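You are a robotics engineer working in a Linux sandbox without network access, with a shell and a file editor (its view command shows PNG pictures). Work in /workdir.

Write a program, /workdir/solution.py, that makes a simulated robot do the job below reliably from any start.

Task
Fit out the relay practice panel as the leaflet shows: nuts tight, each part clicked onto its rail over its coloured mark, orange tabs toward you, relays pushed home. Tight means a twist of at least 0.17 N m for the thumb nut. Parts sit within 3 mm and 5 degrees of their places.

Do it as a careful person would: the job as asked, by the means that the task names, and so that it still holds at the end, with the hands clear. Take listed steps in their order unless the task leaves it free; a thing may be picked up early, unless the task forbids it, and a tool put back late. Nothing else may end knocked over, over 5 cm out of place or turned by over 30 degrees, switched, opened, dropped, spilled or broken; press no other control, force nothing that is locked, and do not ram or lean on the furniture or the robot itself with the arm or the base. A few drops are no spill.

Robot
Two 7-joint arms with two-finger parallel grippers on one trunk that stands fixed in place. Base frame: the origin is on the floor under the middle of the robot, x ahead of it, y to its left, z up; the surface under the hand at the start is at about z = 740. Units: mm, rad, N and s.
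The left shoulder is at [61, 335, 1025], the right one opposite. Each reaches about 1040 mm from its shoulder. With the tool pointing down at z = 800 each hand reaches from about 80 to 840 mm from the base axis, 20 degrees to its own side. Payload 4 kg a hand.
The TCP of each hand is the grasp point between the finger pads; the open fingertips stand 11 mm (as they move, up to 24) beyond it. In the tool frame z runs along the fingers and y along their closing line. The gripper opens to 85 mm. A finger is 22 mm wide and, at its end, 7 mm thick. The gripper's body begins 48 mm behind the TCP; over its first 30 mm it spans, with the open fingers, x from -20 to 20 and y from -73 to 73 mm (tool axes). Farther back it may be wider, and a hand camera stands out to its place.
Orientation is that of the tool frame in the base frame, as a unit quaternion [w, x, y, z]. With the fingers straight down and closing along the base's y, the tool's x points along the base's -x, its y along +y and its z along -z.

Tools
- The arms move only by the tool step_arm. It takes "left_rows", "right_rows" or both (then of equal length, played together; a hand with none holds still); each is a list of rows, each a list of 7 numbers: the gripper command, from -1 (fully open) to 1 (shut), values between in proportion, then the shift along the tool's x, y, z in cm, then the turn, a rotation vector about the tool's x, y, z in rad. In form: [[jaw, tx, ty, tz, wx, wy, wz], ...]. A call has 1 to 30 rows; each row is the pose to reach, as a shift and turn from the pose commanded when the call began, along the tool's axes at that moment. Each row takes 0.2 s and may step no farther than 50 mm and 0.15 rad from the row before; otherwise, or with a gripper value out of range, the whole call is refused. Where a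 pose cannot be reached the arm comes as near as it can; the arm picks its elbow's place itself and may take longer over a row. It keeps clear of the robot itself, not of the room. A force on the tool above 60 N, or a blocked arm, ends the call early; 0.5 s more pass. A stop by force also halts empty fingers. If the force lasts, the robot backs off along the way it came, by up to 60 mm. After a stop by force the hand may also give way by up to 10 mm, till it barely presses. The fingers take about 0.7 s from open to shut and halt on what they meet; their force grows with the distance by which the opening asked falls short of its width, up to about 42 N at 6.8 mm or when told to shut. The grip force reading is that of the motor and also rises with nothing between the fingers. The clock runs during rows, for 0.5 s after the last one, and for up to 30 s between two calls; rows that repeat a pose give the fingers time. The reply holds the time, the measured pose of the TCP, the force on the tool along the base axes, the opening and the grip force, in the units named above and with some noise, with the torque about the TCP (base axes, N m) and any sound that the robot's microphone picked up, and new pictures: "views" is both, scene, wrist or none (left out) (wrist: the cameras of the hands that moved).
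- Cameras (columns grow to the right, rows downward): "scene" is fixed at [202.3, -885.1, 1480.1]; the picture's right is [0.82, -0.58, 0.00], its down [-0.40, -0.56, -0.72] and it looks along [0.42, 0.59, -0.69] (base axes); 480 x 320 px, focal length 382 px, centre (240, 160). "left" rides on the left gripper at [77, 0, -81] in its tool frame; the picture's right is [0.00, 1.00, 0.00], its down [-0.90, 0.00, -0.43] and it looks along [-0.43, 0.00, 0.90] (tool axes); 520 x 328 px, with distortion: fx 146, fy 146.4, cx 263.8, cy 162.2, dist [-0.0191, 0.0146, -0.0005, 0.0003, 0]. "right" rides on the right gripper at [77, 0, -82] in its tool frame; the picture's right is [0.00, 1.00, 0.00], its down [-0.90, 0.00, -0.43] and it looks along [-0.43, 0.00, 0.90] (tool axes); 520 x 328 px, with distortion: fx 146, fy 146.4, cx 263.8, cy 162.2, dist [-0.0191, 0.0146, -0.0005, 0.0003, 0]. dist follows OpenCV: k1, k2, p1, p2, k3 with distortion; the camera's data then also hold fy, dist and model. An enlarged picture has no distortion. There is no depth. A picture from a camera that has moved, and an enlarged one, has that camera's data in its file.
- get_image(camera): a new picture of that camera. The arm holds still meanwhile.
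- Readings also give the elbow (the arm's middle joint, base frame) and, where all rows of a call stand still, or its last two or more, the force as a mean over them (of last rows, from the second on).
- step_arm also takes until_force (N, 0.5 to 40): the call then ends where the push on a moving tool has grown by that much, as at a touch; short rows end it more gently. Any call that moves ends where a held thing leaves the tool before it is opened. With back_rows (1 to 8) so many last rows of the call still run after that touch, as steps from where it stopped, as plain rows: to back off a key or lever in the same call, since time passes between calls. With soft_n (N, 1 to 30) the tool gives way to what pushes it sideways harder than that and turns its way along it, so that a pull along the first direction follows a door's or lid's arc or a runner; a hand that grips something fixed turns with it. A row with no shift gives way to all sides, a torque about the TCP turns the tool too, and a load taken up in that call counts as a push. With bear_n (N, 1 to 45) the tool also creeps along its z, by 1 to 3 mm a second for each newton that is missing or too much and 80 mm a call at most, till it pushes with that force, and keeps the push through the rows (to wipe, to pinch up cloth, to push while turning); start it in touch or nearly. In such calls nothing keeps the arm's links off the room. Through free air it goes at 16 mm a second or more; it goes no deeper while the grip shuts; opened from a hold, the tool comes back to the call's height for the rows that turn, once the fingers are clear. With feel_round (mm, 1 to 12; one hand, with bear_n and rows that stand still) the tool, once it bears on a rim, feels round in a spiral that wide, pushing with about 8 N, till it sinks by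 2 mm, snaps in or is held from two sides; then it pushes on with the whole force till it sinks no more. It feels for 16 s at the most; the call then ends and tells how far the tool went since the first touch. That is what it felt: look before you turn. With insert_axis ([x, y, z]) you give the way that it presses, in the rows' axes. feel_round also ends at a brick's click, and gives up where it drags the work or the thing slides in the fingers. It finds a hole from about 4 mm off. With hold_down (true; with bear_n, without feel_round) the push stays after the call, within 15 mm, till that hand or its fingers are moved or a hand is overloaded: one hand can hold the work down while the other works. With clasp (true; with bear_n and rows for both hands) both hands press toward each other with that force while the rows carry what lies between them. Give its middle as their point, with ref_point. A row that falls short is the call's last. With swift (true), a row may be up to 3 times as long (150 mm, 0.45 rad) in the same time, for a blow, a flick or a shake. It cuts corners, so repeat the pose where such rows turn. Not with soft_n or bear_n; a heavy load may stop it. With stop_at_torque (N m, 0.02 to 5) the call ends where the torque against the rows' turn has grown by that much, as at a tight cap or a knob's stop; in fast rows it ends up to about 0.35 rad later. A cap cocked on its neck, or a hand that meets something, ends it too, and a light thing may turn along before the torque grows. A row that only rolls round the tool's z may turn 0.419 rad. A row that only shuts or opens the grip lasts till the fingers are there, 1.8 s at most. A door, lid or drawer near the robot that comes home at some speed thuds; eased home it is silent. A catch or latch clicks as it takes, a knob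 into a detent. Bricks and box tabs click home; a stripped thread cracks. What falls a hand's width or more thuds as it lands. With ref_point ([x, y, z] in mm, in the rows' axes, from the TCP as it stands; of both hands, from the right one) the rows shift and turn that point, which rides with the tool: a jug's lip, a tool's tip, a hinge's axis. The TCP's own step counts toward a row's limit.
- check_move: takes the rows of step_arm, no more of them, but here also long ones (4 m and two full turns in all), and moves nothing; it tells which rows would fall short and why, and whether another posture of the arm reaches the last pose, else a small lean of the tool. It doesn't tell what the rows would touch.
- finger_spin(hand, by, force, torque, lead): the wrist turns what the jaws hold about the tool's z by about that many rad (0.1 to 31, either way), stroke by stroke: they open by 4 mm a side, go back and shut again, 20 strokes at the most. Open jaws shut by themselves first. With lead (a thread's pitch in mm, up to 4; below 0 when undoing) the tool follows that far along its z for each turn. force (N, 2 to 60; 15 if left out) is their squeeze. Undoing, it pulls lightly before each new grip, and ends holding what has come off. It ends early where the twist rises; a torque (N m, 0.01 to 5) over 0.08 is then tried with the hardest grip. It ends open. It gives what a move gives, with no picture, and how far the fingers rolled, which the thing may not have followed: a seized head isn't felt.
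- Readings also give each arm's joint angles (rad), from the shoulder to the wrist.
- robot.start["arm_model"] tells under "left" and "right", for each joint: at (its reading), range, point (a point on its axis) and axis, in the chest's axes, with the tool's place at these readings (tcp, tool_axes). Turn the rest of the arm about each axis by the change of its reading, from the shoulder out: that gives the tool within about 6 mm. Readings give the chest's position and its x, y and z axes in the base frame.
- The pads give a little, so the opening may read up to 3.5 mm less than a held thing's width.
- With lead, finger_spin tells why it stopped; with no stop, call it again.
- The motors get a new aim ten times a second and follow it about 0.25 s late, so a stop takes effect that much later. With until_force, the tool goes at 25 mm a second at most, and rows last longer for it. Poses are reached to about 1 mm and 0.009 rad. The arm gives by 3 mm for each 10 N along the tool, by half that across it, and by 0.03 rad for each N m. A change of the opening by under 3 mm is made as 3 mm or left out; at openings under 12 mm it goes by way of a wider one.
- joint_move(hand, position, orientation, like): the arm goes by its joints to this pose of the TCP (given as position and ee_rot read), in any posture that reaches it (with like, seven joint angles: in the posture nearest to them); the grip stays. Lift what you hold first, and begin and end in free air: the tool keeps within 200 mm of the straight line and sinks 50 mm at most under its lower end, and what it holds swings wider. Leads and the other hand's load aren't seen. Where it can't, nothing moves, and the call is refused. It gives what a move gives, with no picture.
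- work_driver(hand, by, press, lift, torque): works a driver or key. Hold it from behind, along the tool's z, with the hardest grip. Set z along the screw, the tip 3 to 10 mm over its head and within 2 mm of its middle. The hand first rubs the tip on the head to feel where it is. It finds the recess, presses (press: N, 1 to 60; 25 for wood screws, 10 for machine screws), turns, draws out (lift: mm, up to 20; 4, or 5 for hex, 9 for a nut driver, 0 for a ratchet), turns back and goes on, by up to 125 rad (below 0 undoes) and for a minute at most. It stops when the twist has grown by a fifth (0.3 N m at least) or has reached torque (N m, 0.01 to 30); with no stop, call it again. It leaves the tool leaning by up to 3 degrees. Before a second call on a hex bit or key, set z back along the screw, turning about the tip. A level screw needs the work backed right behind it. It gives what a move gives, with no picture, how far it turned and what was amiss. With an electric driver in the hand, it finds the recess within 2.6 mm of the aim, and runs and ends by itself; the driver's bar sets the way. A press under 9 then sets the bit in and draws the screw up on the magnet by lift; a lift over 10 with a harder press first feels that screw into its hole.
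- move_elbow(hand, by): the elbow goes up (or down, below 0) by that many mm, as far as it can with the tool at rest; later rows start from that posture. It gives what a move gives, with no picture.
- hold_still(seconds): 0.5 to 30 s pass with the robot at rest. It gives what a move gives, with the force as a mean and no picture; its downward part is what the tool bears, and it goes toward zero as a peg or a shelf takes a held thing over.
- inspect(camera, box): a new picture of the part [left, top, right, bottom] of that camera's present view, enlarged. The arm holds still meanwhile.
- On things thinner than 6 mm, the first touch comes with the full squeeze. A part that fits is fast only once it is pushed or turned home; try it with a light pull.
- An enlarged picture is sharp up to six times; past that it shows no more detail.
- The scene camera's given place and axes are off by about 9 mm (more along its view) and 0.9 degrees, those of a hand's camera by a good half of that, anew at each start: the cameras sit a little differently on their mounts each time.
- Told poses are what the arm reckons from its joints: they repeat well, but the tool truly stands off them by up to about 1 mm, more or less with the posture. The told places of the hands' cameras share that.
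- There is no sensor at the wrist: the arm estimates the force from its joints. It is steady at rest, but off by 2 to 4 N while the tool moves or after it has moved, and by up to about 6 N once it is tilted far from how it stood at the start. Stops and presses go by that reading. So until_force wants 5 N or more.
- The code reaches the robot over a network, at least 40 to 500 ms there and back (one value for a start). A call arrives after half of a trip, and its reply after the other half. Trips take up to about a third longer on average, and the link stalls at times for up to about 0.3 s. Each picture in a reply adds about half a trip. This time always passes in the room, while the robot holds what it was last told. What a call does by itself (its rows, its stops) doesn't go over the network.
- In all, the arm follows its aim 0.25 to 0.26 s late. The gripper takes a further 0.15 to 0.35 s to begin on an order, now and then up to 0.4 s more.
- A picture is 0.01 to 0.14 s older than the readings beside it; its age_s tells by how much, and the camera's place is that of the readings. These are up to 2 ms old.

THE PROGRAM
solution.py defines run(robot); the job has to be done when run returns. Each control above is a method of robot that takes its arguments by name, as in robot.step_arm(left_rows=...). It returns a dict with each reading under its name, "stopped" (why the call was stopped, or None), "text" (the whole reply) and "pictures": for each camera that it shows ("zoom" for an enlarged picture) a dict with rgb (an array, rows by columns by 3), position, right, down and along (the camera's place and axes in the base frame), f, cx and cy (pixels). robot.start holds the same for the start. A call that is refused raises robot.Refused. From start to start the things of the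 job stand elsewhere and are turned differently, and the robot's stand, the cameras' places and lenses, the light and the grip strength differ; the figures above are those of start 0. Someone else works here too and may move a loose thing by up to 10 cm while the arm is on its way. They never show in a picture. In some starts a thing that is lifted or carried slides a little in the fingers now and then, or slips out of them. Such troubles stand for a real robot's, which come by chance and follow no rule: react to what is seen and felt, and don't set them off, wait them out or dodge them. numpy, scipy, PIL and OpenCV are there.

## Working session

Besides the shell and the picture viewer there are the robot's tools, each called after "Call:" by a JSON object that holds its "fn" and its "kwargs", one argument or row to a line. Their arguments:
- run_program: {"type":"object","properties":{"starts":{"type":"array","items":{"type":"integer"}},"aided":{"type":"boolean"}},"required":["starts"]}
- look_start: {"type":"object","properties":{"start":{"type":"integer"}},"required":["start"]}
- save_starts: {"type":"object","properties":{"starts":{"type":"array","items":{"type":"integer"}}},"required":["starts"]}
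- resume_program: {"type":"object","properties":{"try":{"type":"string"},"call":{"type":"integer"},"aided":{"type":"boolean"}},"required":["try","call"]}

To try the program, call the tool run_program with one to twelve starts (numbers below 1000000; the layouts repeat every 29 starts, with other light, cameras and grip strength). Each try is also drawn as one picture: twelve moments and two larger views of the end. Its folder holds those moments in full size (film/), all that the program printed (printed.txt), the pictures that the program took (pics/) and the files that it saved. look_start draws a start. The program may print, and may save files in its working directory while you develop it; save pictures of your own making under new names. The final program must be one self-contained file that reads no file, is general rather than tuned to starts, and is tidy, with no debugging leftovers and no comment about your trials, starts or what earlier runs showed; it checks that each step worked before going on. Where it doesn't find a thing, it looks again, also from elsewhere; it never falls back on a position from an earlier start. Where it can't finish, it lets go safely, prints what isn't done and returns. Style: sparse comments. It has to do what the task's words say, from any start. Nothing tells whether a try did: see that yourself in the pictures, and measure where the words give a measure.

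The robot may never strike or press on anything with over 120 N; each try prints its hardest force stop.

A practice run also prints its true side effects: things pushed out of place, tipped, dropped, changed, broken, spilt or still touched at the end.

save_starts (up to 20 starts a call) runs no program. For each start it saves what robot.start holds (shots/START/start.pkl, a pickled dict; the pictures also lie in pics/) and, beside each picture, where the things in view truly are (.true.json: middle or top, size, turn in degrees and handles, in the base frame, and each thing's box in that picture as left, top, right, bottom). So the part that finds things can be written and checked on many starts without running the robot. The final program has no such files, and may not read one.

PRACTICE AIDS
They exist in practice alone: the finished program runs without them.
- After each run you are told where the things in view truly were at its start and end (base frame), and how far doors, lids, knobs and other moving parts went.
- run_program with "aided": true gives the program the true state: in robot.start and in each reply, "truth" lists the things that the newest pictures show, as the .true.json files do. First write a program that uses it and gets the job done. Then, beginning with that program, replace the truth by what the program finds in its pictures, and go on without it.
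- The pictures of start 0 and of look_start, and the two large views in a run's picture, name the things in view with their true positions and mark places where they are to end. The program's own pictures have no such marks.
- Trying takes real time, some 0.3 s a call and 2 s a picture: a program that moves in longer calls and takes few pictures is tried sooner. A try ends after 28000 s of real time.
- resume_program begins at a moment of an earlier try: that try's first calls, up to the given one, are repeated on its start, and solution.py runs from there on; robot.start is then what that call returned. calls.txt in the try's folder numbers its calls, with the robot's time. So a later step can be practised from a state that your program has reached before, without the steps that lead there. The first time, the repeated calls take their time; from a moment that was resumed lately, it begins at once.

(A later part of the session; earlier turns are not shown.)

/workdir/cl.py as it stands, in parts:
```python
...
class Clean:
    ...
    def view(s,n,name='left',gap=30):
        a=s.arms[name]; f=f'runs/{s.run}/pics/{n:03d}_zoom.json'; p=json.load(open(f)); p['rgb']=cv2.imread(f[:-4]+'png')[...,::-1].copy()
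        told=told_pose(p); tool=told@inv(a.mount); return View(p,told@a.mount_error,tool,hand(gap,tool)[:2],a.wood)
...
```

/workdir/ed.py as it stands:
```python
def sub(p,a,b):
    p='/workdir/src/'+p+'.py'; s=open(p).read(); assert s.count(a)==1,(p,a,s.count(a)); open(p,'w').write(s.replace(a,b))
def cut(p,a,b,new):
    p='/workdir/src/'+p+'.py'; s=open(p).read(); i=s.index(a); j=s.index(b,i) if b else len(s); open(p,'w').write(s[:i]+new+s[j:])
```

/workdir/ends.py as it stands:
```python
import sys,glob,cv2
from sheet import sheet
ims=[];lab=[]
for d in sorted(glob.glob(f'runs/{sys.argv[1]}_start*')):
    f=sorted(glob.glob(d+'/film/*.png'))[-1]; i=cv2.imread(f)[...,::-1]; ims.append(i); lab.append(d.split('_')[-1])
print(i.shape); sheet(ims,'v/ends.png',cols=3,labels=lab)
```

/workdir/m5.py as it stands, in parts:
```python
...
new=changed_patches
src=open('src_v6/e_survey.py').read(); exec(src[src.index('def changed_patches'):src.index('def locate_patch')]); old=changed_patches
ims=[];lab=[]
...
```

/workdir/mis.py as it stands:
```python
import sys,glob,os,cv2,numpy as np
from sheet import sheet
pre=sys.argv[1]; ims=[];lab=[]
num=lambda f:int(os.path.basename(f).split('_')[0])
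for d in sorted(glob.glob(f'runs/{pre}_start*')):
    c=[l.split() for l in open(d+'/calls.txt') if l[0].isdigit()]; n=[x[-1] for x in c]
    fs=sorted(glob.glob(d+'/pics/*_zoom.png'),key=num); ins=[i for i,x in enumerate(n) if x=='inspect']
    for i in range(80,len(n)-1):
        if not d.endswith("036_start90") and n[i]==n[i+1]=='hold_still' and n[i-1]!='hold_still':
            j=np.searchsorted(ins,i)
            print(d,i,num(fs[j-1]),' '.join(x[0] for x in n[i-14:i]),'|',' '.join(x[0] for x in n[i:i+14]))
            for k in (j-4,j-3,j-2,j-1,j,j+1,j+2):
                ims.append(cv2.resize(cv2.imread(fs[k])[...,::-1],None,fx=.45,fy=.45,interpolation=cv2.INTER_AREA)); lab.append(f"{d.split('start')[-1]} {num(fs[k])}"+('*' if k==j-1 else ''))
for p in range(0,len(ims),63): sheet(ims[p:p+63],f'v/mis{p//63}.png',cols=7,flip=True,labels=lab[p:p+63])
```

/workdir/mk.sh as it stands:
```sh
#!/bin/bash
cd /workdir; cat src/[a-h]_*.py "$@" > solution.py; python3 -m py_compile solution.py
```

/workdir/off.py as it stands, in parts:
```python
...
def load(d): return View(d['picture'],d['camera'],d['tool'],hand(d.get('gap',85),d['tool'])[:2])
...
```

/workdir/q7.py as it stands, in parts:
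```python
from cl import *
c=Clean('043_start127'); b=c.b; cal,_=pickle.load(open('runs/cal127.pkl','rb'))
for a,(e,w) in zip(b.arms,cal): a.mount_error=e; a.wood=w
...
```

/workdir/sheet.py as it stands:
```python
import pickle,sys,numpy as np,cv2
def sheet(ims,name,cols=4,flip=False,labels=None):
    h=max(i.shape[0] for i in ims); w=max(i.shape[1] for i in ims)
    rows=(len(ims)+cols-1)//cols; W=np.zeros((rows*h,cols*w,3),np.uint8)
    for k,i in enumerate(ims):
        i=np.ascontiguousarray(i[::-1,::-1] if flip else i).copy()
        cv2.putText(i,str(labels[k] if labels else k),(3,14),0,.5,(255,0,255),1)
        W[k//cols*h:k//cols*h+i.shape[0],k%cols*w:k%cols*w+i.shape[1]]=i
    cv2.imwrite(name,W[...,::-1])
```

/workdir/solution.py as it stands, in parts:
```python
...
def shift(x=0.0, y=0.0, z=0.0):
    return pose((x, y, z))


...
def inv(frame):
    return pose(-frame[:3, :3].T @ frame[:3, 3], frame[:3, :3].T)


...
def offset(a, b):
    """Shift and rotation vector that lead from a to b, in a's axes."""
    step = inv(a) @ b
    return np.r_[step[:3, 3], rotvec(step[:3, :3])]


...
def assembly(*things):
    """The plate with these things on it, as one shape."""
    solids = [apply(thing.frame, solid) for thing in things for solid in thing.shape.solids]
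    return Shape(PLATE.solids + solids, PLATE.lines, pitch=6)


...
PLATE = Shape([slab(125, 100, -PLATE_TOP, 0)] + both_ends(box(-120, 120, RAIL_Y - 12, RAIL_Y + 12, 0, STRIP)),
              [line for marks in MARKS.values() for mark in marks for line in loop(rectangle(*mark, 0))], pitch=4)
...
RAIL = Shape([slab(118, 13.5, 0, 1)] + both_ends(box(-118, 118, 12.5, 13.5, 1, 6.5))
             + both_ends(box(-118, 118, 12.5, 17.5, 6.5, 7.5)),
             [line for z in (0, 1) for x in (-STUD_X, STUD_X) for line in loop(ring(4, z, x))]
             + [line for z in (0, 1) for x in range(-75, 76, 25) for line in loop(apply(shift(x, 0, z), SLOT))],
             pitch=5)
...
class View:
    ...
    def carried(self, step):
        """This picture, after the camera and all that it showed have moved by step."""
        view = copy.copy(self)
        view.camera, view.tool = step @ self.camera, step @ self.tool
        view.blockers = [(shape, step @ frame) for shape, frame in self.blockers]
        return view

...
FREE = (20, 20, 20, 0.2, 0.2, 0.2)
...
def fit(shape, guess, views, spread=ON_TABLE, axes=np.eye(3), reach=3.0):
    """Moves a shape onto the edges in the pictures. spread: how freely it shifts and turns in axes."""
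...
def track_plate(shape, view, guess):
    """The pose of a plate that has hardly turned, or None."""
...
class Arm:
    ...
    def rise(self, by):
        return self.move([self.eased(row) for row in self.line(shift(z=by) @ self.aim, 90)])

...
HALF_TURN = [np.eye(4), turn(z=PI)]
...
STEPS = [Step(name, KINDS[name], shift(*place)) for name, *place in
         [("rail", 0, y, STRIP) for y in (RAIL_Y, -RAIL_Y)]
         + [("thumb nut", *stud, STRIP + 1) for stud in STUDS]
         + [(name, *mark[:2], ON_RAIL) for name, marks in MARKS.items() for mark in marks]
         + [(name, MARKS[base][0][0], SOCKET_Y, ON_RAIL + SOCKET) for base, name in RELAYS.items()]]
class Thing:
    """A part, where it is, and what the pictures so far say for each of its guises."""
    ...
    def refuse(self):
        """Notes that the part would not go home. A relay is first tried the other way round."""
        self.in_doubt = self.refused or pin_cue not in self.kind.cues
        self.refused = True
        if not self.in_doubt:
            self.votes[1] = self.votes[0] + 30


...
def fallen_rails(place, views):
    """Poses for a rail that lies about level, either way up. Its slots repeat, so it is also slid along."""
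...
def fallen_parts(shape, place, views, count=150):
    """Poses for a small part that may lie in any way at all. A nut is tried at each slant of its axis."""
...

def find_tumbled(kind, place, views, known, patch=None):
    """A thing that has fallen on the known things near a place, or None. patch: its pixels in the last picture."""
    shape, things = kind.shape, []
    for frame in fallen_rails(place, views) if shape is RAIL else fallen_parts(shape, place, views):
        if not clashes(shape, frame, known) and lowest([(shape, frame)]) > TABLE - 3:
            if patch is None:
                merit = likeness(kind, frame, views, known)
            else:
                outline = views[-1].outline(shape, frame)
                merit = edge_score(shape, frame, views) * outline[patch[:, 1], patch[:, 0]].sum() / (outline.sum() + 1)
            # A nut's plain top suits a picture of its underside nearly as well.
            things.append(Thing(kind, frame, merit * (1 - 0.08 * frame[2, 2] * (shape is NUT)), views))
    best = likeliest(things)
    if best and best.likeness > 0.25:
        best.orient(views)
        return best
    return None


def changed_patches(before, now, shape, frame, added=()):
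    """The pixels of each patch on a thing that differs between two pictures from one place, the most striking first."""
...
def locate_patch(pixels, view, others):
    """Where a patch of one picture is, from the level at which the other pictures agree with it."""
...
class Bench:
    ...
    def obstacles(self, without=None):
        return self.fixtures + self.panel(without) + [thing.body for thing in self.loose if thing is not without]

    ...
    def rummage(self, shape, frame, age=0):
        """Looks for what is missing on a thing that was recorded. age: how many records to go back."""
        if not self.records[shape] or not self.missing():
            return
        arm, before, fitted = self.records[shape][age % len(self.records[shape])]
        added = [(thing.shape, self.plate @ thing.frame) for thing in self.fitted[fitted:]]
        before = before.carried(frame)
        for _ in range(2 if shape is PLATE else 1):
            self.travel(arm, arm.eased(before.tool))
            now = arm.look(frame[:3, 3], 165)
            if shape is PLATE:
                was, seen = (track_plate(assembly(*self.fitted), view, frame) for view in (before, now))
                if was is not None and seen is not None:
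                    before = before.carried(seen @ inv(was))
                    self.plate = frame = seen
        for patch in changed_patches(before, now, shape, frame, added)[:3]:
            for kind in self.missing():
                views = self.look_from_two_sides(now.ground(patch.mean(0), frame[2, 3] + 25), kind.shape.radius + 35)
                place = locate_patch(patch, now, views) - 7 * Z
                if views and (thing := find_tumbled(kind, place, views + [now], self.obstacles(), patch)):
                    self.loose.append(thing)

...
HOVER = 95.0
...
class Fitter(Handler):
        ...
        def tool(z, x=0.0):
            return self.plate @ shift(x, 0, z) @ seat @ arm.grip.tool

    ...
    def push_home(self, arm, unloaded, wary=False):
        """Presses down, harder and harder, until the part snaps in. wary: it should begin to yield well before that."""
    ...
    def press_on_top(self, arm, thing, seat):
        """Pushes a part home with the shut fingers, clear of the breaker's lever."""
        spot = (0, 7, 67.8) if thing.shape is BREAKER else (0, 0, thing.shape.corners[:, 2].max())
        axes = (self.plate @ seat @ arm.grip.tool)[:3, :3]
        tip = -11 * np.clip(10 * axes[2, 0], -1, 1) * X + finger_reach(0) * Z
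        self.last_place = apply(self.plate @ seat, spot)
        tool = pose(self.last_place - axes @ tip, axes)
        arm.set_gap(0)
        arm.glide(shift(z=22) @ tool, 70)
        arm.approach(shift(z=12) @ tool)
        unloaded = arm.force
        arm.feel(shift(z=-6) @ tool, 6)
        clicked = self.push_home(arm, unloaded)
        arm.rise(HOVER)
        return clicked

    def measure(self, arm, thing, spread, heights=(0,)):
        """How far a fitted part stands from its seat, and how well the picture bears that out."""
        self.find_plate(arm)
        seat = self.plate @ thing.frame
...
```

```bash
cd /workdir && export OMP_NUM_THREADS=1 && cat > /tmp/e1.py <<'EOF'
import sys; sys.path.insert(0,'/workdir')
from ed import *
sub('h_work','''        clicked = self.push_home(arm, unloaded)
        arm.rise(HOVER)
''','''        clicked = self.push_home(arm, unloaded)
        if not clicked:
            thing.frame = shift(z=arm.tool[2, 3] - tool[2, 3]) @ self.plate @ seat
            thing.refuse()
            self.loose.append(thing)
        arm.rise(HOVER)
''')
sub('e_survey','''def find_tumbled(kind, place, views, known, patch=None):
    """A thing that has fallen on the known things near a place, or None. patch: its pixels in the last picture."""
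    shape, things = kind.shape, []
    for frame in fallen_rails(place, views) if shape is RAIL else fallen_parts(shape, place, views):
''','''def find_tumbled(kind, place, views, known, patch=None, guesses=()):
    """A thing that has fallen on the known things near a place, or None. patch: its pixels in the last picture."""
    shape, things = kind.shape, []
    frames = fallen_rails(place, views) if shape is RAIL else fallen_parts(shape, place, views)
    for frame in [*frames, *(fit(shape, guess, views, FREE)[0] for guess in guesses)]:
''')
sub('f_bench','''                if views and (thing := find_tumbled(kind, place, views + [now], self.obstacles(), patch)):
''','''                perches = [self.plate @ step.seat @ shift(z=z) @ way for step in STEPS for z in (4, 8)
                           for way in HALF_TURN if step.kind is kind and pin_cue in kind.cues]
                if views and (thing := find_tumbled(kind, place, views + [now], self.obstacles(), patch, perches)):
''')
EOF
python3 /tmp/e1.py && ./mk.sh && awk 'length>120' solution.py | wc -l && cat > q8.py <<'EOF'
from cl import *
c=Clean('043_start127'); b=c.b; cal,_=pickle.load(open('runs/cal127.pkl','rb'))
for a,(e,w) in zip(b.arms,cal): a.mount_error=e; a.wood=w
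b.fitted=[Thing(s.kind,s.seat) for s in STEPS[:16]]; st=STEPS[16]; kind=st.kind; ims=[]
for nn,two in ((1124,(1126,1128)),(1290,(1292,1295))):
    before,now=c.view(966,'right',30),c.view(nn,'right',0); views=[c.view(n,'right',0) for n in two]
    was,seen=(track_plate(assembly(*b.fitted),v,shift(577,-4,760)) for v in (before,now)); b.plate=seen; before=before.carried(seen@inv(was))
    ps=changed_patches(before,now,PLATE,seen); print([len(p) for p in ps])
    place=locate_patch(ps[0],now,views)-7*Z
    perches = [b.plate @ step.seat @ shift(z=z) @ way for step in STEPS for z in (4, 8) for way in HALF_TURN if step.kind is kind and pin_cue in kind.cues]
    t=find_tumbled(kind,place,views+[now],b.obstacles(),ps[0],perches)
    print(t and (t.likeness, offset(seen@st.seat,t.frame), t.votes))
EOF
python3 q8.py
```

```text
0
[1610, 1458]
(np.float64(0.5351369967087569), array([-0.48,  1.1 ,  5.97,  0.  ,  0.02, -3.14]), array([16.23, -3.73, -6.34, -4.52]))
[1597, 1516]
(np.float64(0.4943591395724052), array([-0.02,  1.36,  5.79, -0.02, -0.03,  3.14]), array([18.83, -1.42, -7.59, -4.27]))
```

```bash
cd /workdir && export OMP_NUM_THREADS=1 && (time python3 dry.py runs/028_start43) 2>&1 | tail -8; python3 ends.py 043; python3 mis.py 043 | tail -30
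```

```text
start43 43s 3445 rows ra:l1 thnu:l2 cibr:l0 eaba:l6 rebl:r3 grbl:r4 blbl:r4 nablba:r3 blba:l3 wiblba:r0 grba:r4 clre:r3 amre:r3 ti:r3 [slide 8/8 room 23]

real	0m43.417s
user	0m42.319s
sys	0m0.923s
(400, 640, 3)
runs/043_start113 987 1043 i s j s i s i s s s s s i s | h h s s s i s i s i s i s i
runs/043_start113 1088 1145 s s s s s s s s s s s i i s | h h s s i i s i i s s i i s
runs/043_start113 1117 1176 s s s s s s s s i i s i s i | h h s s j s i s i s i s i s
runs/043_start114 1098 1157 s i s i s s i s i s s i s i | h h s s s i s i s s i s i s
runs/043_start114 1224 1279 i s i s j s i s i s s s s s | h h s s s i s i s i s i s i
runs/043_start115 498 548 s s s s s s i i s i s i s i | h h s s i s i s i s i s i s
runs/043_start127 917 971 i i s i s s i s i s s s s s | h h s s s s i s i s i s i s
runs/043_start127 940 994 s i s i s s i s i s s s s s | h h s s s s i s i s s i s i
runs/043_start127 1214 1277 s i s i s i s i s i s i s i | h h s s s i s i s s i s i s
runs/043_start127 1349 1412 i s i i s s s s s s i i s s | h h s s j s i s i s i s s i
runs/043_start127 1392 1456 s s s s s s i i s s i i s s | h h s s i i s s h h s s i i
runs/043_start127 1400 1464 s s i i s s h h s s i i s s | h h s s i i s s h h s s i i
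runs/043_start127 1408 1472 s s i i s s h h s s i i s s | h h s s i i s s h h s s i i
runs/043_start127 1416 1480 s s i i s s h h s s i i s s | h h s s i i s s h h s s i i
runs/043_start127 1424 1488 s s i i s s h h s s i i s s | h h s s i i s s h h s s i i
runs/043_start127 1432 1496 s s i i s s h h s s i i s s | h h s s i i s s h h s s s s
runs/043_start127 1440 1504 s s i i s s h h s s i i s s | h h s s s s s s s i s i s i
runs/043_start127 1474 1538 s s s s s i s i i s i i s s | h h s s i i s s h h s s i i
runs/043_start127 1482 1546 i s i i s s h h s s i i s s | h h s s i i s s h h s s i i
runs/043_start127 1490 1554 s s i i s s h h s s i i s s | h h s s i i s s h h s s i i
runs/043_start127 1498 1563 s s i i s s h h s s i i s s | h h s s i i s s h h s s i i
runs/043_start127 1506 1571 s s i i s s h h s s i i s s | h h s s i i s s h h s s i i
runs/043_start127 1514 1579 s s i i s s h h s s i i s s | h h s s i i s s h h s s s s
runs/043_start127 1522 1587 s s i i s s h h s s i i s s | h h s s s s s s s i s i s i
runs/043_start127 1553 1618 i s i s s s s s i s i i s s | h h s s i i s i i s s h h s
runs/043_start127 1564 1629 i s s h h s s i i s i i s s | h h s s i i s i i s s h h s
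runs/043_start127 1575 1640 i s s h h s s i i s i i s s | h h s s i i s s h h s s i i
runs/043_start127 1583 1648 i s i i s s h h s s i i s s | h h s s i i s s h h s s i i
runs/043_start127 1591 1656 s s i i s s h h s s i i s s | h h s s i i s s h h s s s s
runs/043_start127 1599 1664 s s i i s s h h s s i i s s | h h s s s s s s s i s i s i
```

```bash
cd /workdir && cp -r src src_v11 && cp solution.py solution_v11_clean.py.bak && ls v | head -30
```

```text
a.png
alias0.pkl
alias1.pkl
b.png
c.png
d1.txt
d2.txt
e035.txt
ends.png
last1.png
last2.png
m13.png
m26.png
m6.png
m9.png
mis0.png
mis1.png
mis2.png
mis3.png
o1.txt
o2.txt
pairs.pkl
plateviews.pkl
s0.png
scenes.png
seq.png
seq1.png
t.png
```

View /workdir/v/ends.png

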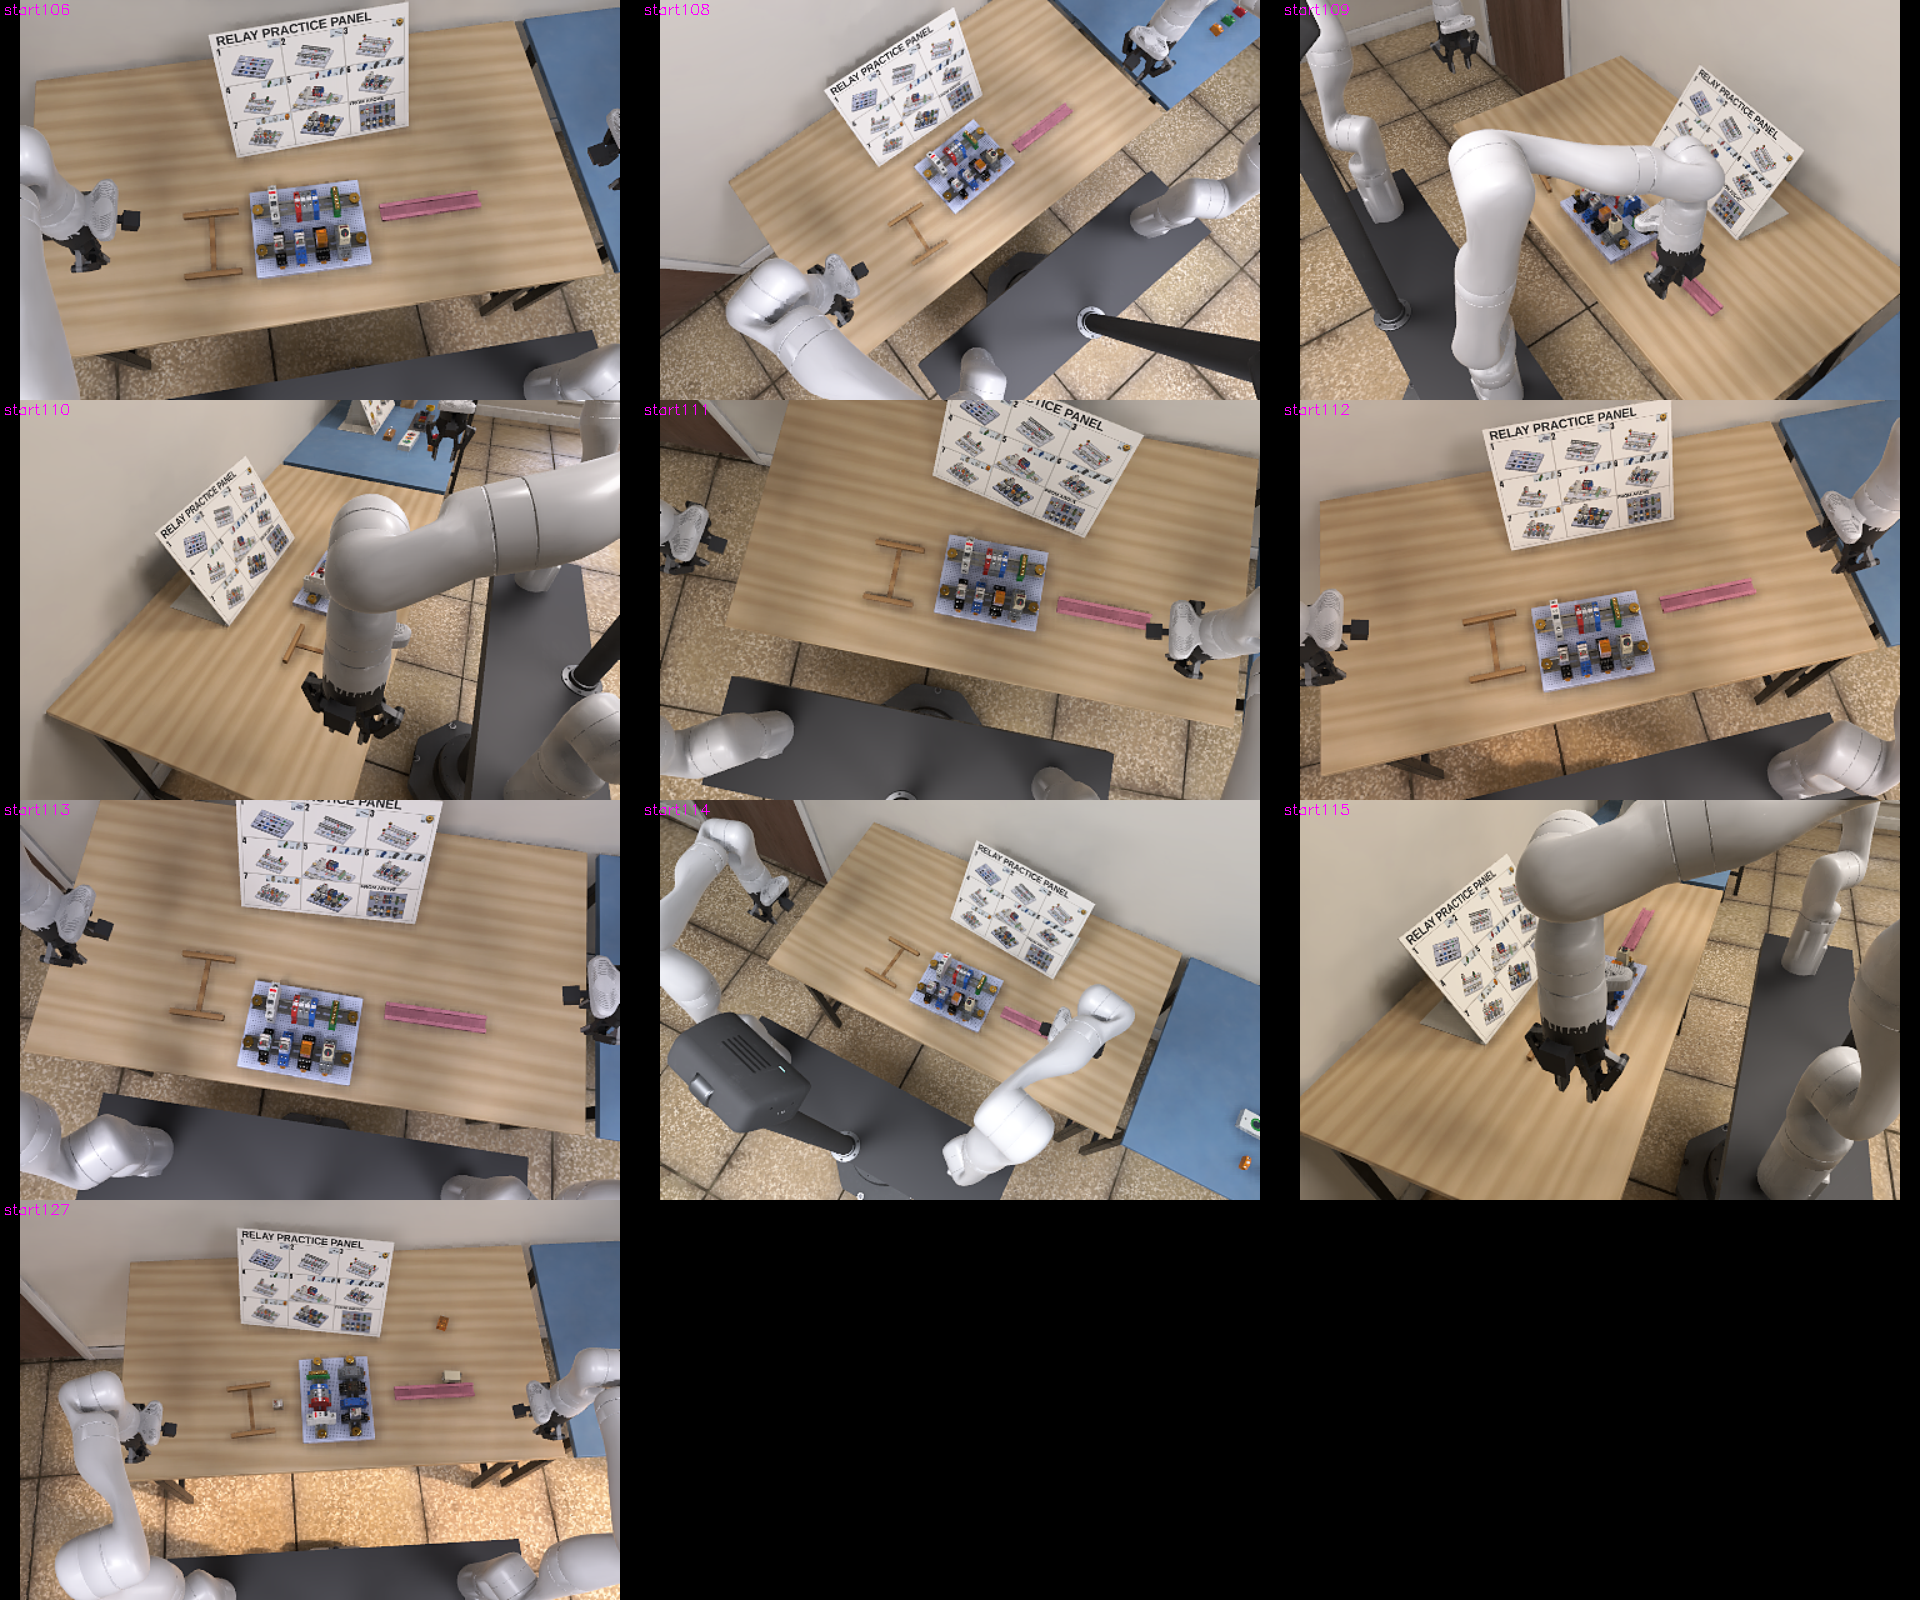

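Call:
{"fn": "run_program", "kwargs": {
  "starts": [156,104,105,116,117,118,120,121,122,123]
}}

```text
start 156: the program ran to its end; ended at 2533 s after 1141 calls; force stops 0; side effects: none; picture: runs/045_start156/film.png
truly, at the start (base frame, mm): perforated plate middle [599.0, -8.0, 760.0], turned -10.0 degrees; mounting rail middle [562.0, 204.0, 760.0], turned 5.0 degrees; mounting rail middle [556.0, 274.0, 760.0], turned 5.0 degrees; thumb nut middle [566.0, 414.0, 749.0], turned -141.0 degrees; thumb nut middle [486.0, 510.0, 749.0], turned 103.0 degrees; thumb nut middle [403.0, 275.0, 749.0], turned 104.0 degrees; thumb nut middle [399.0, 123.0, 749.0], turned 111.0 degrees; wide black relay base middle [464.0, -382.0, 754.0], turned 30.0 degrees; narrow black relay base middle [404.0, -118.0, 751.0], turned 15.0 degrees; grey relay base middle [478.0, -486.0, 754.0], turned -154.0 degrees; blue relay base middle [396.0, -436.0, 751.0], turned -4.0 degrees; circuit breaker middle [708.0, 334.0, 778.0], turned -79.0 degrees; earth bar middle [483.0, 430.0, 748.0], turned -149.0 degrees; grey terminal block middle [680.0, -335.0, 746.0], turned -125.0 degrees; blue terminal block middle [681.0, -497.0, 746.0], turned -160.0 degrees; red terminal block middle [814.0, -242.0, 746.0], turned 1.0 degrees
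truly, at the end (base frame, mm): perforated plate middle [584.0, -17.0, 760.0], turned -88.0 degrees; mounting rail middle [538.0, -18.0, 767.0], turned 92.0 degrees; mounting rail middle [631.0, -14.0, 767.0], turned 92.0 degrees; thumb nut middle [534.0, 90.0, 773.0], turned -67.0 degrees; thumb nut middle [627.0, 93.0, 773.0], turned 31.0 degrees; thumb nut middle [635.0, -123.0, 773.0], turned 6.0 degrees; thumb nut middle [541.0, -126.0, 773.0], turned -82.0 degrees; wide black relay base middle [535.0, -39.0, 777.0], turned -88.0 degrees; narrow black relay base middle [532.0, 50.0, 777.0], turned -88.0 degrees; grey relay base middle [537.0, -86.0, 777.0], turned -88.0 degrees; blue relay base middle [534.0, 7.0, 777.0], turned -88.0 degrees; circuit breaker middle [629.0, 55.0, 801.0], turned -88.0 degrees; earth bar middle [634.0, -81.0, 782.0], turned 92.0 degrees; grey terminal block middle [632.0, -21.0, 786.0], turned -88.0 degrees; blue terminal block middle [632.0, -34.0, 786.0], turned 92.0 degrees; red terminal block middle [631.0, 5.0, 786.0], turned 92.0 degrees
The panel is fitted out.

start 104: the program ran to its end; ended at 2780 s after 1188 calls; force stops 0; side effects: none; picture: runs/045_start104/film.png
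truly, at the start (base frame, mm): perforated plate middle [508.0, 56.0, 760.0], turned -91.0 degrees; mounting rail middle [457.0, 256.0, 760.0], turned 1.0 degrees; mounting rail middle [457.0, 326.0, 760.0], turned 1.0 degrees; thumb nut middle [401.0, 477.0, 749.0], turned 3.0 degrees; thumb nut middle [362.0, 549.0, 749.0], turned 116.0 degrees; thumb nut middle [435.0, 410.0, 749.0], turned 110.0 degrees; thumb nut middle [345.0, 193.0, 749.0], turned 120.0 degrees; wide black relay base middle [341.0, -284.0, 754.0], turned -44.0 degrees; narrow black relay base middle [360.0, -1.0, 751.0], turned -161.0 degrees; grey relay base middle [397.0, -488.0, 754.0], turned 45.0 degrees; blue relay base middle [559.0, -306.0, 751.0], turned 3.0 degrees; circuit breaker middle [658.0, 392.0, 778.0], turned -114.0 degrees; earth bar middle [643.0, 300.0, 748.0], turned 108.0 degrees; grey terminal block middle [576.0, -210.0, 746.0], turned -145.0 degrees; blue terminal block middle [579.0, -116.0, 746.0], turned 174.0 degrees; red terminal block middle [387.0, -174.0, 746.0], turned 101.0 degrees
truly, at the end (base frame, mm): perforated plate middle [509.0, 57.0, 760.0], turned -91.0 degrees; mounting rail middle [556.0, 56.0, 767.0], turned -91.0 degrees; mounting rail middle [463.0, 57.0, 767.0], turned 89.0 degrees; thumb nut middle [464.0, 165.0, 773.0], turned 159.0 degrees; thumb nut middle [558.0, 164.0, 773.0], turned 165.0 degrees; thumb nut middle [555.0, -52.0, 773.0], turned 138.0 degrees; thumb nut middle [461.0, -51.0, 773.0], turned -176.0 degrees; wide black relay base middle [459.0, 37.0, 777.0], turned -91.0 degrees; narrow black relay base middle [460.0, 126.0, 777.0], turned -91.0 degrees; grey relay base middle [458.0, -10.0, 777.0], turned -91.0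 degrees; blue relay base middle [460.0, 83.0, 777.0], turned -91.0 degrees; circuit breaker middle [557.0, 126.0, 801.0], turned -91.0 degrees; earth bar middle [555.0, -10.0, 782.0], turned 89.0 degrees; grey terminal block middle [556.0, 63.0, 786.0], turned -91.0 degrees; blue terminal block middle [556.0, 37.0, 786.0], turned 89.0 degrees; red terminal block middle [557.0, 76.0, 786.0], turned 89.0 degrees
The panel is fitted out.

start 105: the program ran to its end; ended at 2293 s after 1138 calls; force stops 0; side effects: none; picture: runs/045_start105/film.png
truly, at the start (base frame, mm): perforated plate middle [477.0, 99.0, 760.0], turned -89.0 degrees; mounting rail middle [488.0, 298.0, 760.0], turned 13.0 degrees; mounting rail middle [473.0, 366.0, 760.0], turned 13.0 degrees; thumb nut middle [318.0, 434.0, 749.0], turned 28.0 degrees; thumb nut middle [648.0, 421.0, 749.0], turned 41.0 degrees; thumb nut middle [362.0, 518.0, 749.0], turned 33.0 degrees; thumb nut middle [406.0, 459.0, 749.0], turned 97.0 degrees; wide black relay base middle [394.0, -278.0, 754.0], turned -72.0 degrees; narrow black relay base middle [458.0, -376.0, 751.0], turned -108.0 degrees; grey relay base middle [769.0, -134.0, 754.0], turned -91.0 degrees; blue relay base middle [371.0, -151.0, 751.0], turned -121.0 degrees; circuit breaker middle [567.0, 470.0, 778.0], turned -57.0 degrees; earth bar middle [616.0, 569.0, 748.0], turned 153.0 degrees; grey terminal block middle [553.0, -80.0, 746.0], turned 95.0 degrees; blue terminal block middle [343.0, -361.0, 746.0], turned -120.0 degrees; red terminal block middle [567.0, -337.0, 746.0], turned -148.0 degrees
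truly, at the end (base frame, mm): perforated plate middle [475.0, 98.0, 760.0], turned -89.0 degrees; mounting rail middle [427.0, 97.0, 767.0], turned -89.0 degrees; mounting rail middle [522.0, 99.0, 767.0], turned 91.0 degrees; thumb nut middle [524.0, -9.0, 773.0], turned 129.0 degrees; thumb nut middle [430.0, -11.0, 773.0], turned -53.0 degrees; thumb nut middle [520.0, 207.0, 773.0], turned 112.0 degrees; thumb nut middle [426.0, 205.0, 773.0], turned 50.0 degrees; wide black relay base middle [425.0, 76.0, 777.0], turned -89.0 degrees; narrow black relay base middle [424.0, 165.0, 777.0], turned -89.0 degrees; grey relay base middle [426.0, 29.0, 777.0], turned -89.0 degrees; blue relay base middle [424.0, 122.0, 777.0], turned -89.0 degrees; circuit breaker middle [521.0, 169.0, 801.0], turned -89.0 degrees; earth bar middle [523.0, 33.0, 782.0], turned 91.0 degrees; grey terminal block middle [522.0, 93.0, 786.0], turned 91.0 degrees; blue terminal block middle [522.0, 80.0, 786.0], turned 91.0 degrees; red terminal block middle [521.0, 119.0, 786.0], turned 91.0 degrees
The panel is fitted out.

start 116: the program ran to its end; ended at 2467 s after 1104 calls; force stops 0; side effects: none; picture: runs/045_start116/film.png
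truly, at the start (base frame, mm): perforated plate middle [524.0, -74.0, 760.0], turned 12.0 degrees; mounting rail middle [597.0, 98.0, 760.0], turned -2.0 degrees; mounting rail middle [600.0, 167.0, 760.0], turned -2.0 degrees; thumb nut middle [516.0, 390.0, 749.0], turned 127.0 degrees; thumb nut middle [548.0, 307.0, 749.0], turned 28.0 degrees; thumb nut middle [699.0, 19.0, 749.0], turned -180.0 degrees; thumb nut middle [479.0, 271.0, 749.0], turned 16.0 degrees; wide black relay base middle [746.0, -584.0, 754.0], turned -25.0 degrees; narrow black relay base middle [743.0, -59.0, 751.0], turned -164.0 degrees; grey relay base middle [493.0, -503.0, 754.0], turned 59.0 degrees; blue relay base middle [443.0, -403.0, 751.0], turned 127.0 degrees; circuit breaker middle [664.0, 266.0, 778.0], turned -80.0 degrees; earth bar middle [691.0, 349.0, 748.0], turned -58.0 degrees; grey terminal block middle [471.0, -297.0, 746.0], turned 85.0 degrees; blue terminal block middle [823.0, -378.0, 746.0], turned -180.0 degrees; red terminal block middle [673.0, -307.0, 746.0], turned 82.0 degrees
truly, at the end (base frame, mm): perforated plate middle [527.0, -95.0, 760.0], turned -88.0 degrees; mounting rail middle [480.0, -98.0, 767.0], turned -88.0 degrees; mounting rail middle [574.0, -93.0, 767.0], turned 92.0 degrees; thumb nut middle [570.0, 15.0, 773.0], turned 22.0 degrees; thumb nut middle [476.0, 11.0, 773.0], turned 21.0 degrees; thumb nut middle [485.0, -205.0, 773.0], turned 25.0 degrees; thumb nut middle [579.0, -201.0, 773.0], turned -166.0 degrees; wide black relay base middle [478.0, -118.0, 777.0], turned -88.0 degrees; narrow black relay base middle [475.0, -29.0, 777.0], turned -88.0 degrees; grey relay base middle [480.0, -165.0, 777.0], turned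 -88.0 degrees; blue relay base middle [476.0, -72.0, 777.0], turned -88.0 degrees; circuit breaker middle [572.0, -23.0, 801.0], turned -88.0 degrees; grey terminal block middle [574.0, -87.0, 786.0], turned -88.0 degrees; blue terminal block middle [575.0, -113.0, 786.0], turned 92.0 degrees; red terminal block middle [574.0, -74.0, 786.0], turned 92.0 degrees; grey terminal block middle [575.0, -100.0, 786.0], turned -87.0 degrees
The panel is fitted out.

start 117: the program ran to its end; ended at 2789 s after 1181 calls; force stops 0; side effects: none; picture: runs/045_start117/film.png
truly, at the start (base frame, mm): perforated plate middle [574.0, -39.0, 760.0], turned -89.0 degrees; mounting rail middle [604.0, 152.0, 760.0], turned -7.0 degrees; mounting rail middle [611.0, 222.0, 760.0], turned -7.0 degrees; thumb nut middle [434.0, 205.0, 749.0], turned -16.0 degrees; thumb nut middle [404.0, 334.0, 749.0], turned 103.0 degrees; thumb nut middle [482.0, 299.0, 749.0], turned -114.0 degrees; thumb nut middle [579.0, 472.0, 749.0], turned 159.0 degrees; wide black relay base middle [665.0, -552.0, 754.0], turned 128.0 degrees; narrow black relay base middle [499.0, -241.0, 751.0], turned 42.0 degrees; grey relay base middle [847.0, -449.0, 754.0], turned -160.0 degrees; blue relay base middle [445.0, -544.0, 751.0], turned 4.0 degrees; circuit breaker middle [714.0, 323.0, 778.0], turned -67.0 degrees; earth bar middle [587.0, 332.0, 748.0], turned -151.0 degrees; grey terminal block middle [672.0, -219.0, 746.0], turned 61.0 degrees; blue terminal block middle [407.0, -109.0, 746.0], turned 15.0 degrees; red terminal block middle [492.0, -406.0, 746.0], turned -77.0 degrees
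truly, at the end (base frame, mm): perforated plate middle [574.0, -39.0, 760.0], turned -90.0 degrees; mounting rail middle [527.0, -40.0, 767.0], turned 90.0 degrees; mounting rail middle [621.0, -39.0, 767.0], turned -90.0 degrees; thumb nut middle [621.0, -147.0, 773.0], turned 127.0 degrees; thumb nut middle [620.0, 69.0, 773.0], turned 51.0 degrees; thumb nut middle [526.0, 69.0, 773.0], turned -70.0 degrees; thumb nut middle [527.0, -147.0, 773.0], turned 99.0 degrees; wide black relay base middle [524.0, -60.0, 777.0], turned -90.0 degrees; narrow black relay base middle [523.0, 29.0, 777.0], turned -90.0 degrees; grey relay base middle [524.0, -107.0, 777.0], turned -89.0 degrees; blue relay base middle [524.0, -14.0, 777.0], turned -90.0 degrees; circuit breaker middle [620.0, 31.0, 801.0], turned -90.0 degrees; earth bar middle [621.0, -105.0, 782.0], turned 90.0 degrees; grey terminal block middle [621.0, -33.0, 786.0], turned -90.0 degrees; blue terminal block middle [621.0, -59.0, 786.0], turned 90.0 degrees; red terminal block middle [621.0, -20.0, 786.0], turned -90.0 degrees
The panel is fitted out.

start 118: the program ran to its end; ended at 2443 s after 1104 calls; force stops 0; side effects: none; picture: runs/045_start118/film.png
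truly, at the start (base frame, mm): perforated plate middle [572.0, 91.0, 760.0], turned 83.0 degrees; mounting rail middle [525.0, 290.0, 760.0], turned 0.0 degrees; mounting rail middle [525.0, 360.0, 760.0], turned 0.0 degrees; thumb nut middle [406.0, 204.0, 749.0], turned -56.0 degrees; thumb nut middle [448.0, 590.0, 749.0], turned 161.0 degrees; thumb nut middle [502.0, 472.0, 749.0], turned -159.0 degrees; thumb nut middle [610.0, 489.0, 749.0], turned -69.0 degrees; wide black relay base middle [398.0, -367.0, 754.0], turned -97.0 degrees; narrow black relay base middle [400.0, 75.0, 751.0], turned -131.0 degrees; grey relay base middle [480.0, -252.0, 754.0], turned -2.0 degrees; blue relay base middle [427.0, -143.0, 751.0], turned -21.0 degrees; circuit breaker middle [672.0, 424.0, 778.0], turned -118.0 degrees; earth bar middle [419.0, 517.0, 748.0], turned -87.0 degrees; grey terminal block middle [625.0, -232.0, 746.0], turned -16.0 degrees; blue terminal block middle [703.0, -265.0, 746.0], turned -31.0 degrees; red terminal block middle [811.0, -172.0, 746.0], turned -169.0 degrees
truly, at the end (base frame, mm): perforated plate middle [584.0, 87.0, 760.0], turned -88.0 degrees; mounting rail middle [632.0, 88.0, 767.0], turned 92.0 degrees; mounting rail middle [538.0, 86.0, 767.0], turned -88.0 degrees; thumb nut middle [541.0, -23.0, 773.0], turned -102.0 degrees; thumb nut middle [627.0, 197.0, 773.0], turned 15.0 degrees; thumb nut middle [635.0, -19.0, 773.0], turned 141.0 degrees; thumb nut middle [534.0, 193.0, 773.0], turned -131.0 degrees; wide black relay base middle [535.0, 64.0, 777.0], turned -88.0 degrees; narrow black relay base middle [532.0, 153.0, 777.0], turned -88.0 degrees; grey relay base middle [537.0, 17.0, 777.0], turned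 -88.0 degrees; blue relay base middle [534.0, 110.0, 777.0], turned -88.0 degrees; circuit breaker middle [629.0, 159.0, 801.0], turned -88.0 degrees; earth bar middle [634.0, 23.0, 782.0], turned 92.0 degrees; grey terminal block middle [631.0, 95.0, 786.0], turned 92.0 degrees; blue terminal block middle [632.0, 69.0, 786.0], turned 92.0 degrees; red terminal block middle [631.0, 108.0, 786.0], turned 92.0 degrees
The panel is fitted out.

start 120: the program ran to its end; ended at 2609 s after 1182 calls; force stops 0; side effects: none; picture: runs/045_start120/film.png
truly, at the start (base frame, mm): perforated plate middle [480.0, 90.0, 760.0], turned -90.0 degrees; mounting rail middle [498.0, 300.0, 760.0], turned 2.0 degrees; mounting rail middle [496.0, 370.0, 760.0], turned 2.0 degrees; thumb nut middle [368.0, 248.0, 749.0], turned 77.0 degrees; thumb nut middle [682.0, 340.0, 749.0], turned 56.0 degrees; thumb nut middle [425.0, 542.0, 749.0], turned 160.0 degrees; thumb nut middle [294.0, 492.0, 749.0], turned 41.0 degrees; wide black relay base middle [392.0, -416.0, 754.0], turned -160.0 degrees; narrow black relay base middle [414.0, -99.0, 751.0], turned 144.0 degrees; grey relay base middle [384.0, -302.0, 754.0], turned -81.0 degrees; blue relay base middle [618.0, -198.0, 751.0], turned -69.0 degrees; circuit breaker middle [562.0, 467.0, 778.0], turned -100.0 degrees; earth bar middle [447.0, 464.0, 748.0], turned 72.0 degrees; grey terminal block middle [338.0, -124.0, 746.0], turned -3.0 degrees; blue terminal block middle [330.0, -201.0, 746.0], turned 179.0 degrees; red terminal block middle [304.0, -289.0, 746.0], turned -17.0 degrees
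truly, at the end (base frame, mm): perforated plate middle [481.0, 92.0, 760.0], turned -90.0 degrees; mounting rail middle [434.0, 92.0, 767.0], turned 89.0 degrees; mounting rail middle [528.0, 91.0, 767.0], turned -91.0 degrees; thumb nut middle [433.0, -16.0, 773.0], turned -62.0 degrees; thumb nut middle [527.0, -16.0, 773.0], turned -82.0 degrees; thumb nut middle [529.0, 200.0, 773.0], turned -73.0 degrees; thumb nut middle [435.0, 200.0, 773.0], turned 111.0 degrees; wide black relay base middle [431.0, 71.0, 777.0], turned -91.0 degrees; narrow black relay base middle [432.0, 160.0, 777.0], turned -91.0 degrees; grey relay base middle [430.0, 24.0, 777.0], turned -91.0 degrees; blue relay base middle [431.0, 117.0, 777.0], turned -91.0 degrees; circuit breaker middle [529.0, 162.0, 801.0], turned -91.0 degrees; earth bar middle [527.0, 26.0, 782.0], turned 89.0 degrees; grey terminal block middle [528.0, 98.0, 786.0], turned -90.0 degrees; blue terminal block middle [528.0, 72.0, 786.0], turned 90.0 degrees; red terminal block middle [528.0, 111.0, 786.0], turned 89.0 degrees
The panel is fitted out.

start 121: the program ran to its end; ended at 2808 s after 1101 calls; force stops 0; side effects: none; picture: runs/045_start121/film.png
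truly, at the start (base frame, mm): perforated plate middle [478.0, -25.0, 760.0], turned -89.0 degrees; mounting rail middle [478.0, 179.0, 760.0], turned -12.0 degrees; mounting rail middle [493.0, 247.0, 760.0], turned -12.0 degrees; thumb nut middle [691.0, 303.0, 749.0], turned 153.0 degrees; thumb nut middle [462.0, 454.0, 749.0], turned -170.0 degrees; thumb nut middle [521.0, 508.0, 749.0], turned -77.0 degrees; thumb nut middle [314.0, 219.0, 749.0], turned 24.0 degrees; wide black relay base middle [323.0, -107.0, 754.0], turned 162.0 degrees; narrow black relay base middle [307.0, 78.0, 751.0], turned -32.0 degrees; grey relay base middle [322.0, -384.0, 754.0], turned -3.0 degrees; blue relay base middle [343.0, -504.0, 751.0], turned 164.0 degrees; circuit breaker middle [593.0, 378.0, 778.0], turned -104.0 degrees; earth bar middle [357.0, 499.0, 748.0], turned 94.0 degrees; grey terminal block middle [572.0, -323.0, 746.0], turned 49.0 degrees; blue terminal block middle [400.0, -397.0, 746.0], turned 24.0 degrees; red terminal block middle [368.0, -204.0, 746.0], turned -167.0 degrees
truly, at the end (base frame, mm): perforated plate middle [479.0, -24.0, 760.0], turned -89.0 degrees; mounting rail middle [433.0, -25.0, 767.0], turned -89.0 degrees; mounting rail middle [526.0, -23.0, 767.0], turned -89.0 degrees; thumb nut middle [528.0, -131.0, 773.0], turned 27.0 degrees; thumb nut middle [431.0, 84.0, 773.0], turned -166.0 degrees; thumb nut middle [525.0, 85.0, 773.0], turned 11.0 degrees; thumb nut middle [434.0, -132.0, 773.0], turned -129.0 degrees; wide black relay base middle [430.0, -45.0, 777.0], turned -89.0 degrees; narrow black relay base middle [428.0, 44.0, 777.0], turned -89.0 degrees; grey relay base middle [431.0, -92.0, 777.0], turned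 -89.0 degrees; blue relay base middle [429.0, 1.0, 777.0], turned -89.0 degrees; circuit breaker middle [525.0, 47.0, 801.0], turned -89.0 degrees; earth bar middle [528.0, -89.0, 782.0], turned 91.0 degrees; grey terminal block middle [527.0, -29.0, 786.0], turned 91.0 degrees; blue terminal block middle [527.0, -42.0, 786.0], turned 91.0 degrees; red terminal block middle [526.0, -3.0, 786.0], turned 90.0 degrees
The panel is fitted out.

start 122: the program ran to its end; ended at 2770 s after 1170 calls; force stops 0; side effects: none; picture: runs/045_start122/film.png
truly, at the start (base frame, mm): perforated plate middle [630.0, -101.0, 760.0], turned -87.0 degrees; mounting rail middle [635.0, 91.0, 760.0], turned -2.0 degrees; mounting rail middle [637.0, 161.0, 760.0], turned -2.0 degrees; thumb nut middle [797.0, 84.0, 749.0], turned -72.0 degrees; thumb nut middle [608.0, 443.0, 749.0], turned 48.0 degrees; thumb nut middle [505.0, 246.0, 749.0], turned 10.0 degrees; thumb nut middle [490.0, 13.0, 749.0], turned -11.0 degrees; wide black relay base middle [479.0, -192.0, 754.0], turned 17.0 degrees; narrow black relay base middle [519.0, -280.0, 754.0], turned -102.0 degrees; grey relay base middle [649.0, -579.0, 754.0], turned -146.0 degrees; blue relay base middle [538.0, -338.0, 754.0], turned -74.0 degrees; circuit breaker middle [649.0, 284.0, 778.0], turned -60.0 degrees; earth bar middle [743.0, 282.0, 748.0], turned -137.0 degrees; grey terminal block middle [743.0, -288.0, 746.0], turned -57.0 degrees; blue terminal block middle [790.0, -367.0, 746.0], turned -113.0 degrees; red terminal block middle [566.0, -441.0, 746.0], turned 131.0 degrees
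truly, at the end (base frame, mm): perforated plate middle [630.0, -98.0, 760.0], turned -89.0 degrees; mounting rail middle [677.0, -98.0, 767.0], turned 91.0 degrees; mounting rail middle [583.0, -100.0, 767.0], turned -88.0 degrees; thumb nut middle [585.0, -207.0, 773.0], turned -87.0 degrees; thumb nut middle [674.0, 11.0, 773.0], turned 164.0 degrees; thumb nut middle [580.0, 9.0, 773.0], turned -84.0 degrees; thumb nut middle [679.0, -205.0, 773.0], turned 141.0 degrees; wide black relay base middle [580.0, -121.0, 777.0], turned -88.0 degrees; narrow black relay base middle [578.0, -32.0, 777.0], turned -88.0 degrees; grey relay base middle [581.0, -167.0, 777.0], turned -89.0 degrees; blue relay base middle [579.0, -75.0, 777.0], turned -89.0 degrees; circuit breaker middle [675.0, -27.0, 801.0], turned -88.0 degrees; earth bar middle [678.0, -163.0, 782.0], turned 92.0 degrees; grey terminal block middle [676.0, -91.0, 786.0], turned 91.0 degrees; blue terminal block middle [677.0, -117.0, 786.0], turned 91.0 degrees; red terminal block middle [676.0, -78.0, 786.0], turned -88.0 degrees
The panel is fitted out.

start 123: the program ran to its end; ended at 3214 s after 1306 calls; force stops 0; side effects: none; picture: runs/045_start123/film.png
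truly, at the start (base frame, mm): perforated plate middle [584.0, 78.0, 760.0], turned 98.0 degrees; mounting rail middle [539.0, 298.0, 760.0], turned 6.0 degrees; mounting rail middle [531.0, 367.0, 760.0], turned 6.0 degrees; thumb nut middle [411.0, 563.0, 749.0], turned -125.0 degrees; thumb nut middle [471.0, 454.0, 749.0], turned -5.0 degrees; thumb nut middle [605.0, 592.0, 749.0], turned 114.0 degrees; thumb nut middle [553.0, 611.0, 749.0], turned -44.0 degrees; wide black relay base middle [438.0, -419.0, 754.0], turned -101.0 degrees; narrow black relay base middle [398.0, -82.0, 751.0], turned -13.0 degrees; grey relay base middle [344.0, -196.0, 754.0], turned -1.0 degrees; blue relay base middle [406.0, 85.0, 751.0], turned -123.0 degrees; circuit breaker middle [582.0, 490.0, 778.0], turned -56.0 degrees; earth bar middle [677.0, 463.0, 748.0], turned -5.0 degrees; grey terminal block middle [424.0, 11.0, 746.0], turned 92.0 degrees; blue terminal block middle [745.0, -168.0, 746.0], turned -131.0 degrees; red terminal block middle [660.0, -246.0, 746.0], turned -170.0 degrees
truly, at the end (base frame, mm): perforated plate middle [577.0, 98.0, 760.0], turned -92.0 degrees; mounting rail middle [623.0, 96.0, 767.0], turned -92.0 degrees; mounting rail middle [530.0, 99.0, 767.0], turned -92.0 degrees; thumb nut middle [628.0, 204.0, 773.0], turned 164.0 degrees; thumb nut middle [620.0, -12.0, 773.0], turned -87.0 degrees; thumb nut middle [534.0, 207.0, 773.0], turned -126.0 degrees; thumb nut middle [526.0, -9.0, 773.0], turned -178.0 degrees; wide black relay base middle [526.0, 79.0, 777.0], turned -92.0 degrees; narrow black relay base middle [530.0, 167.0, 777.0], turned -92.0 degrees; grey relay base middle [524.0, 32.0, 777.0], turned -92.0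 degrees; blue relay base middle [528.0, 125.0, 777.0], turned -92.0 degrees; circuit breaker middle [627.0, 166.0, 801.0], turned -92.0 degrees; earth bar middle [621.0, 30.0, 782.0], turned -92.0 degrees; grey terminal block middle [624.0, 102.0, 786.0], turned -92.0 degrees; blue terminal block middle [623.0, 76.0, 786.0], turned -92.0 degrees; red terminal block middle [625.0, 115.0, 786.0], turned 88.0 degrees
The panel is fitted out.
```

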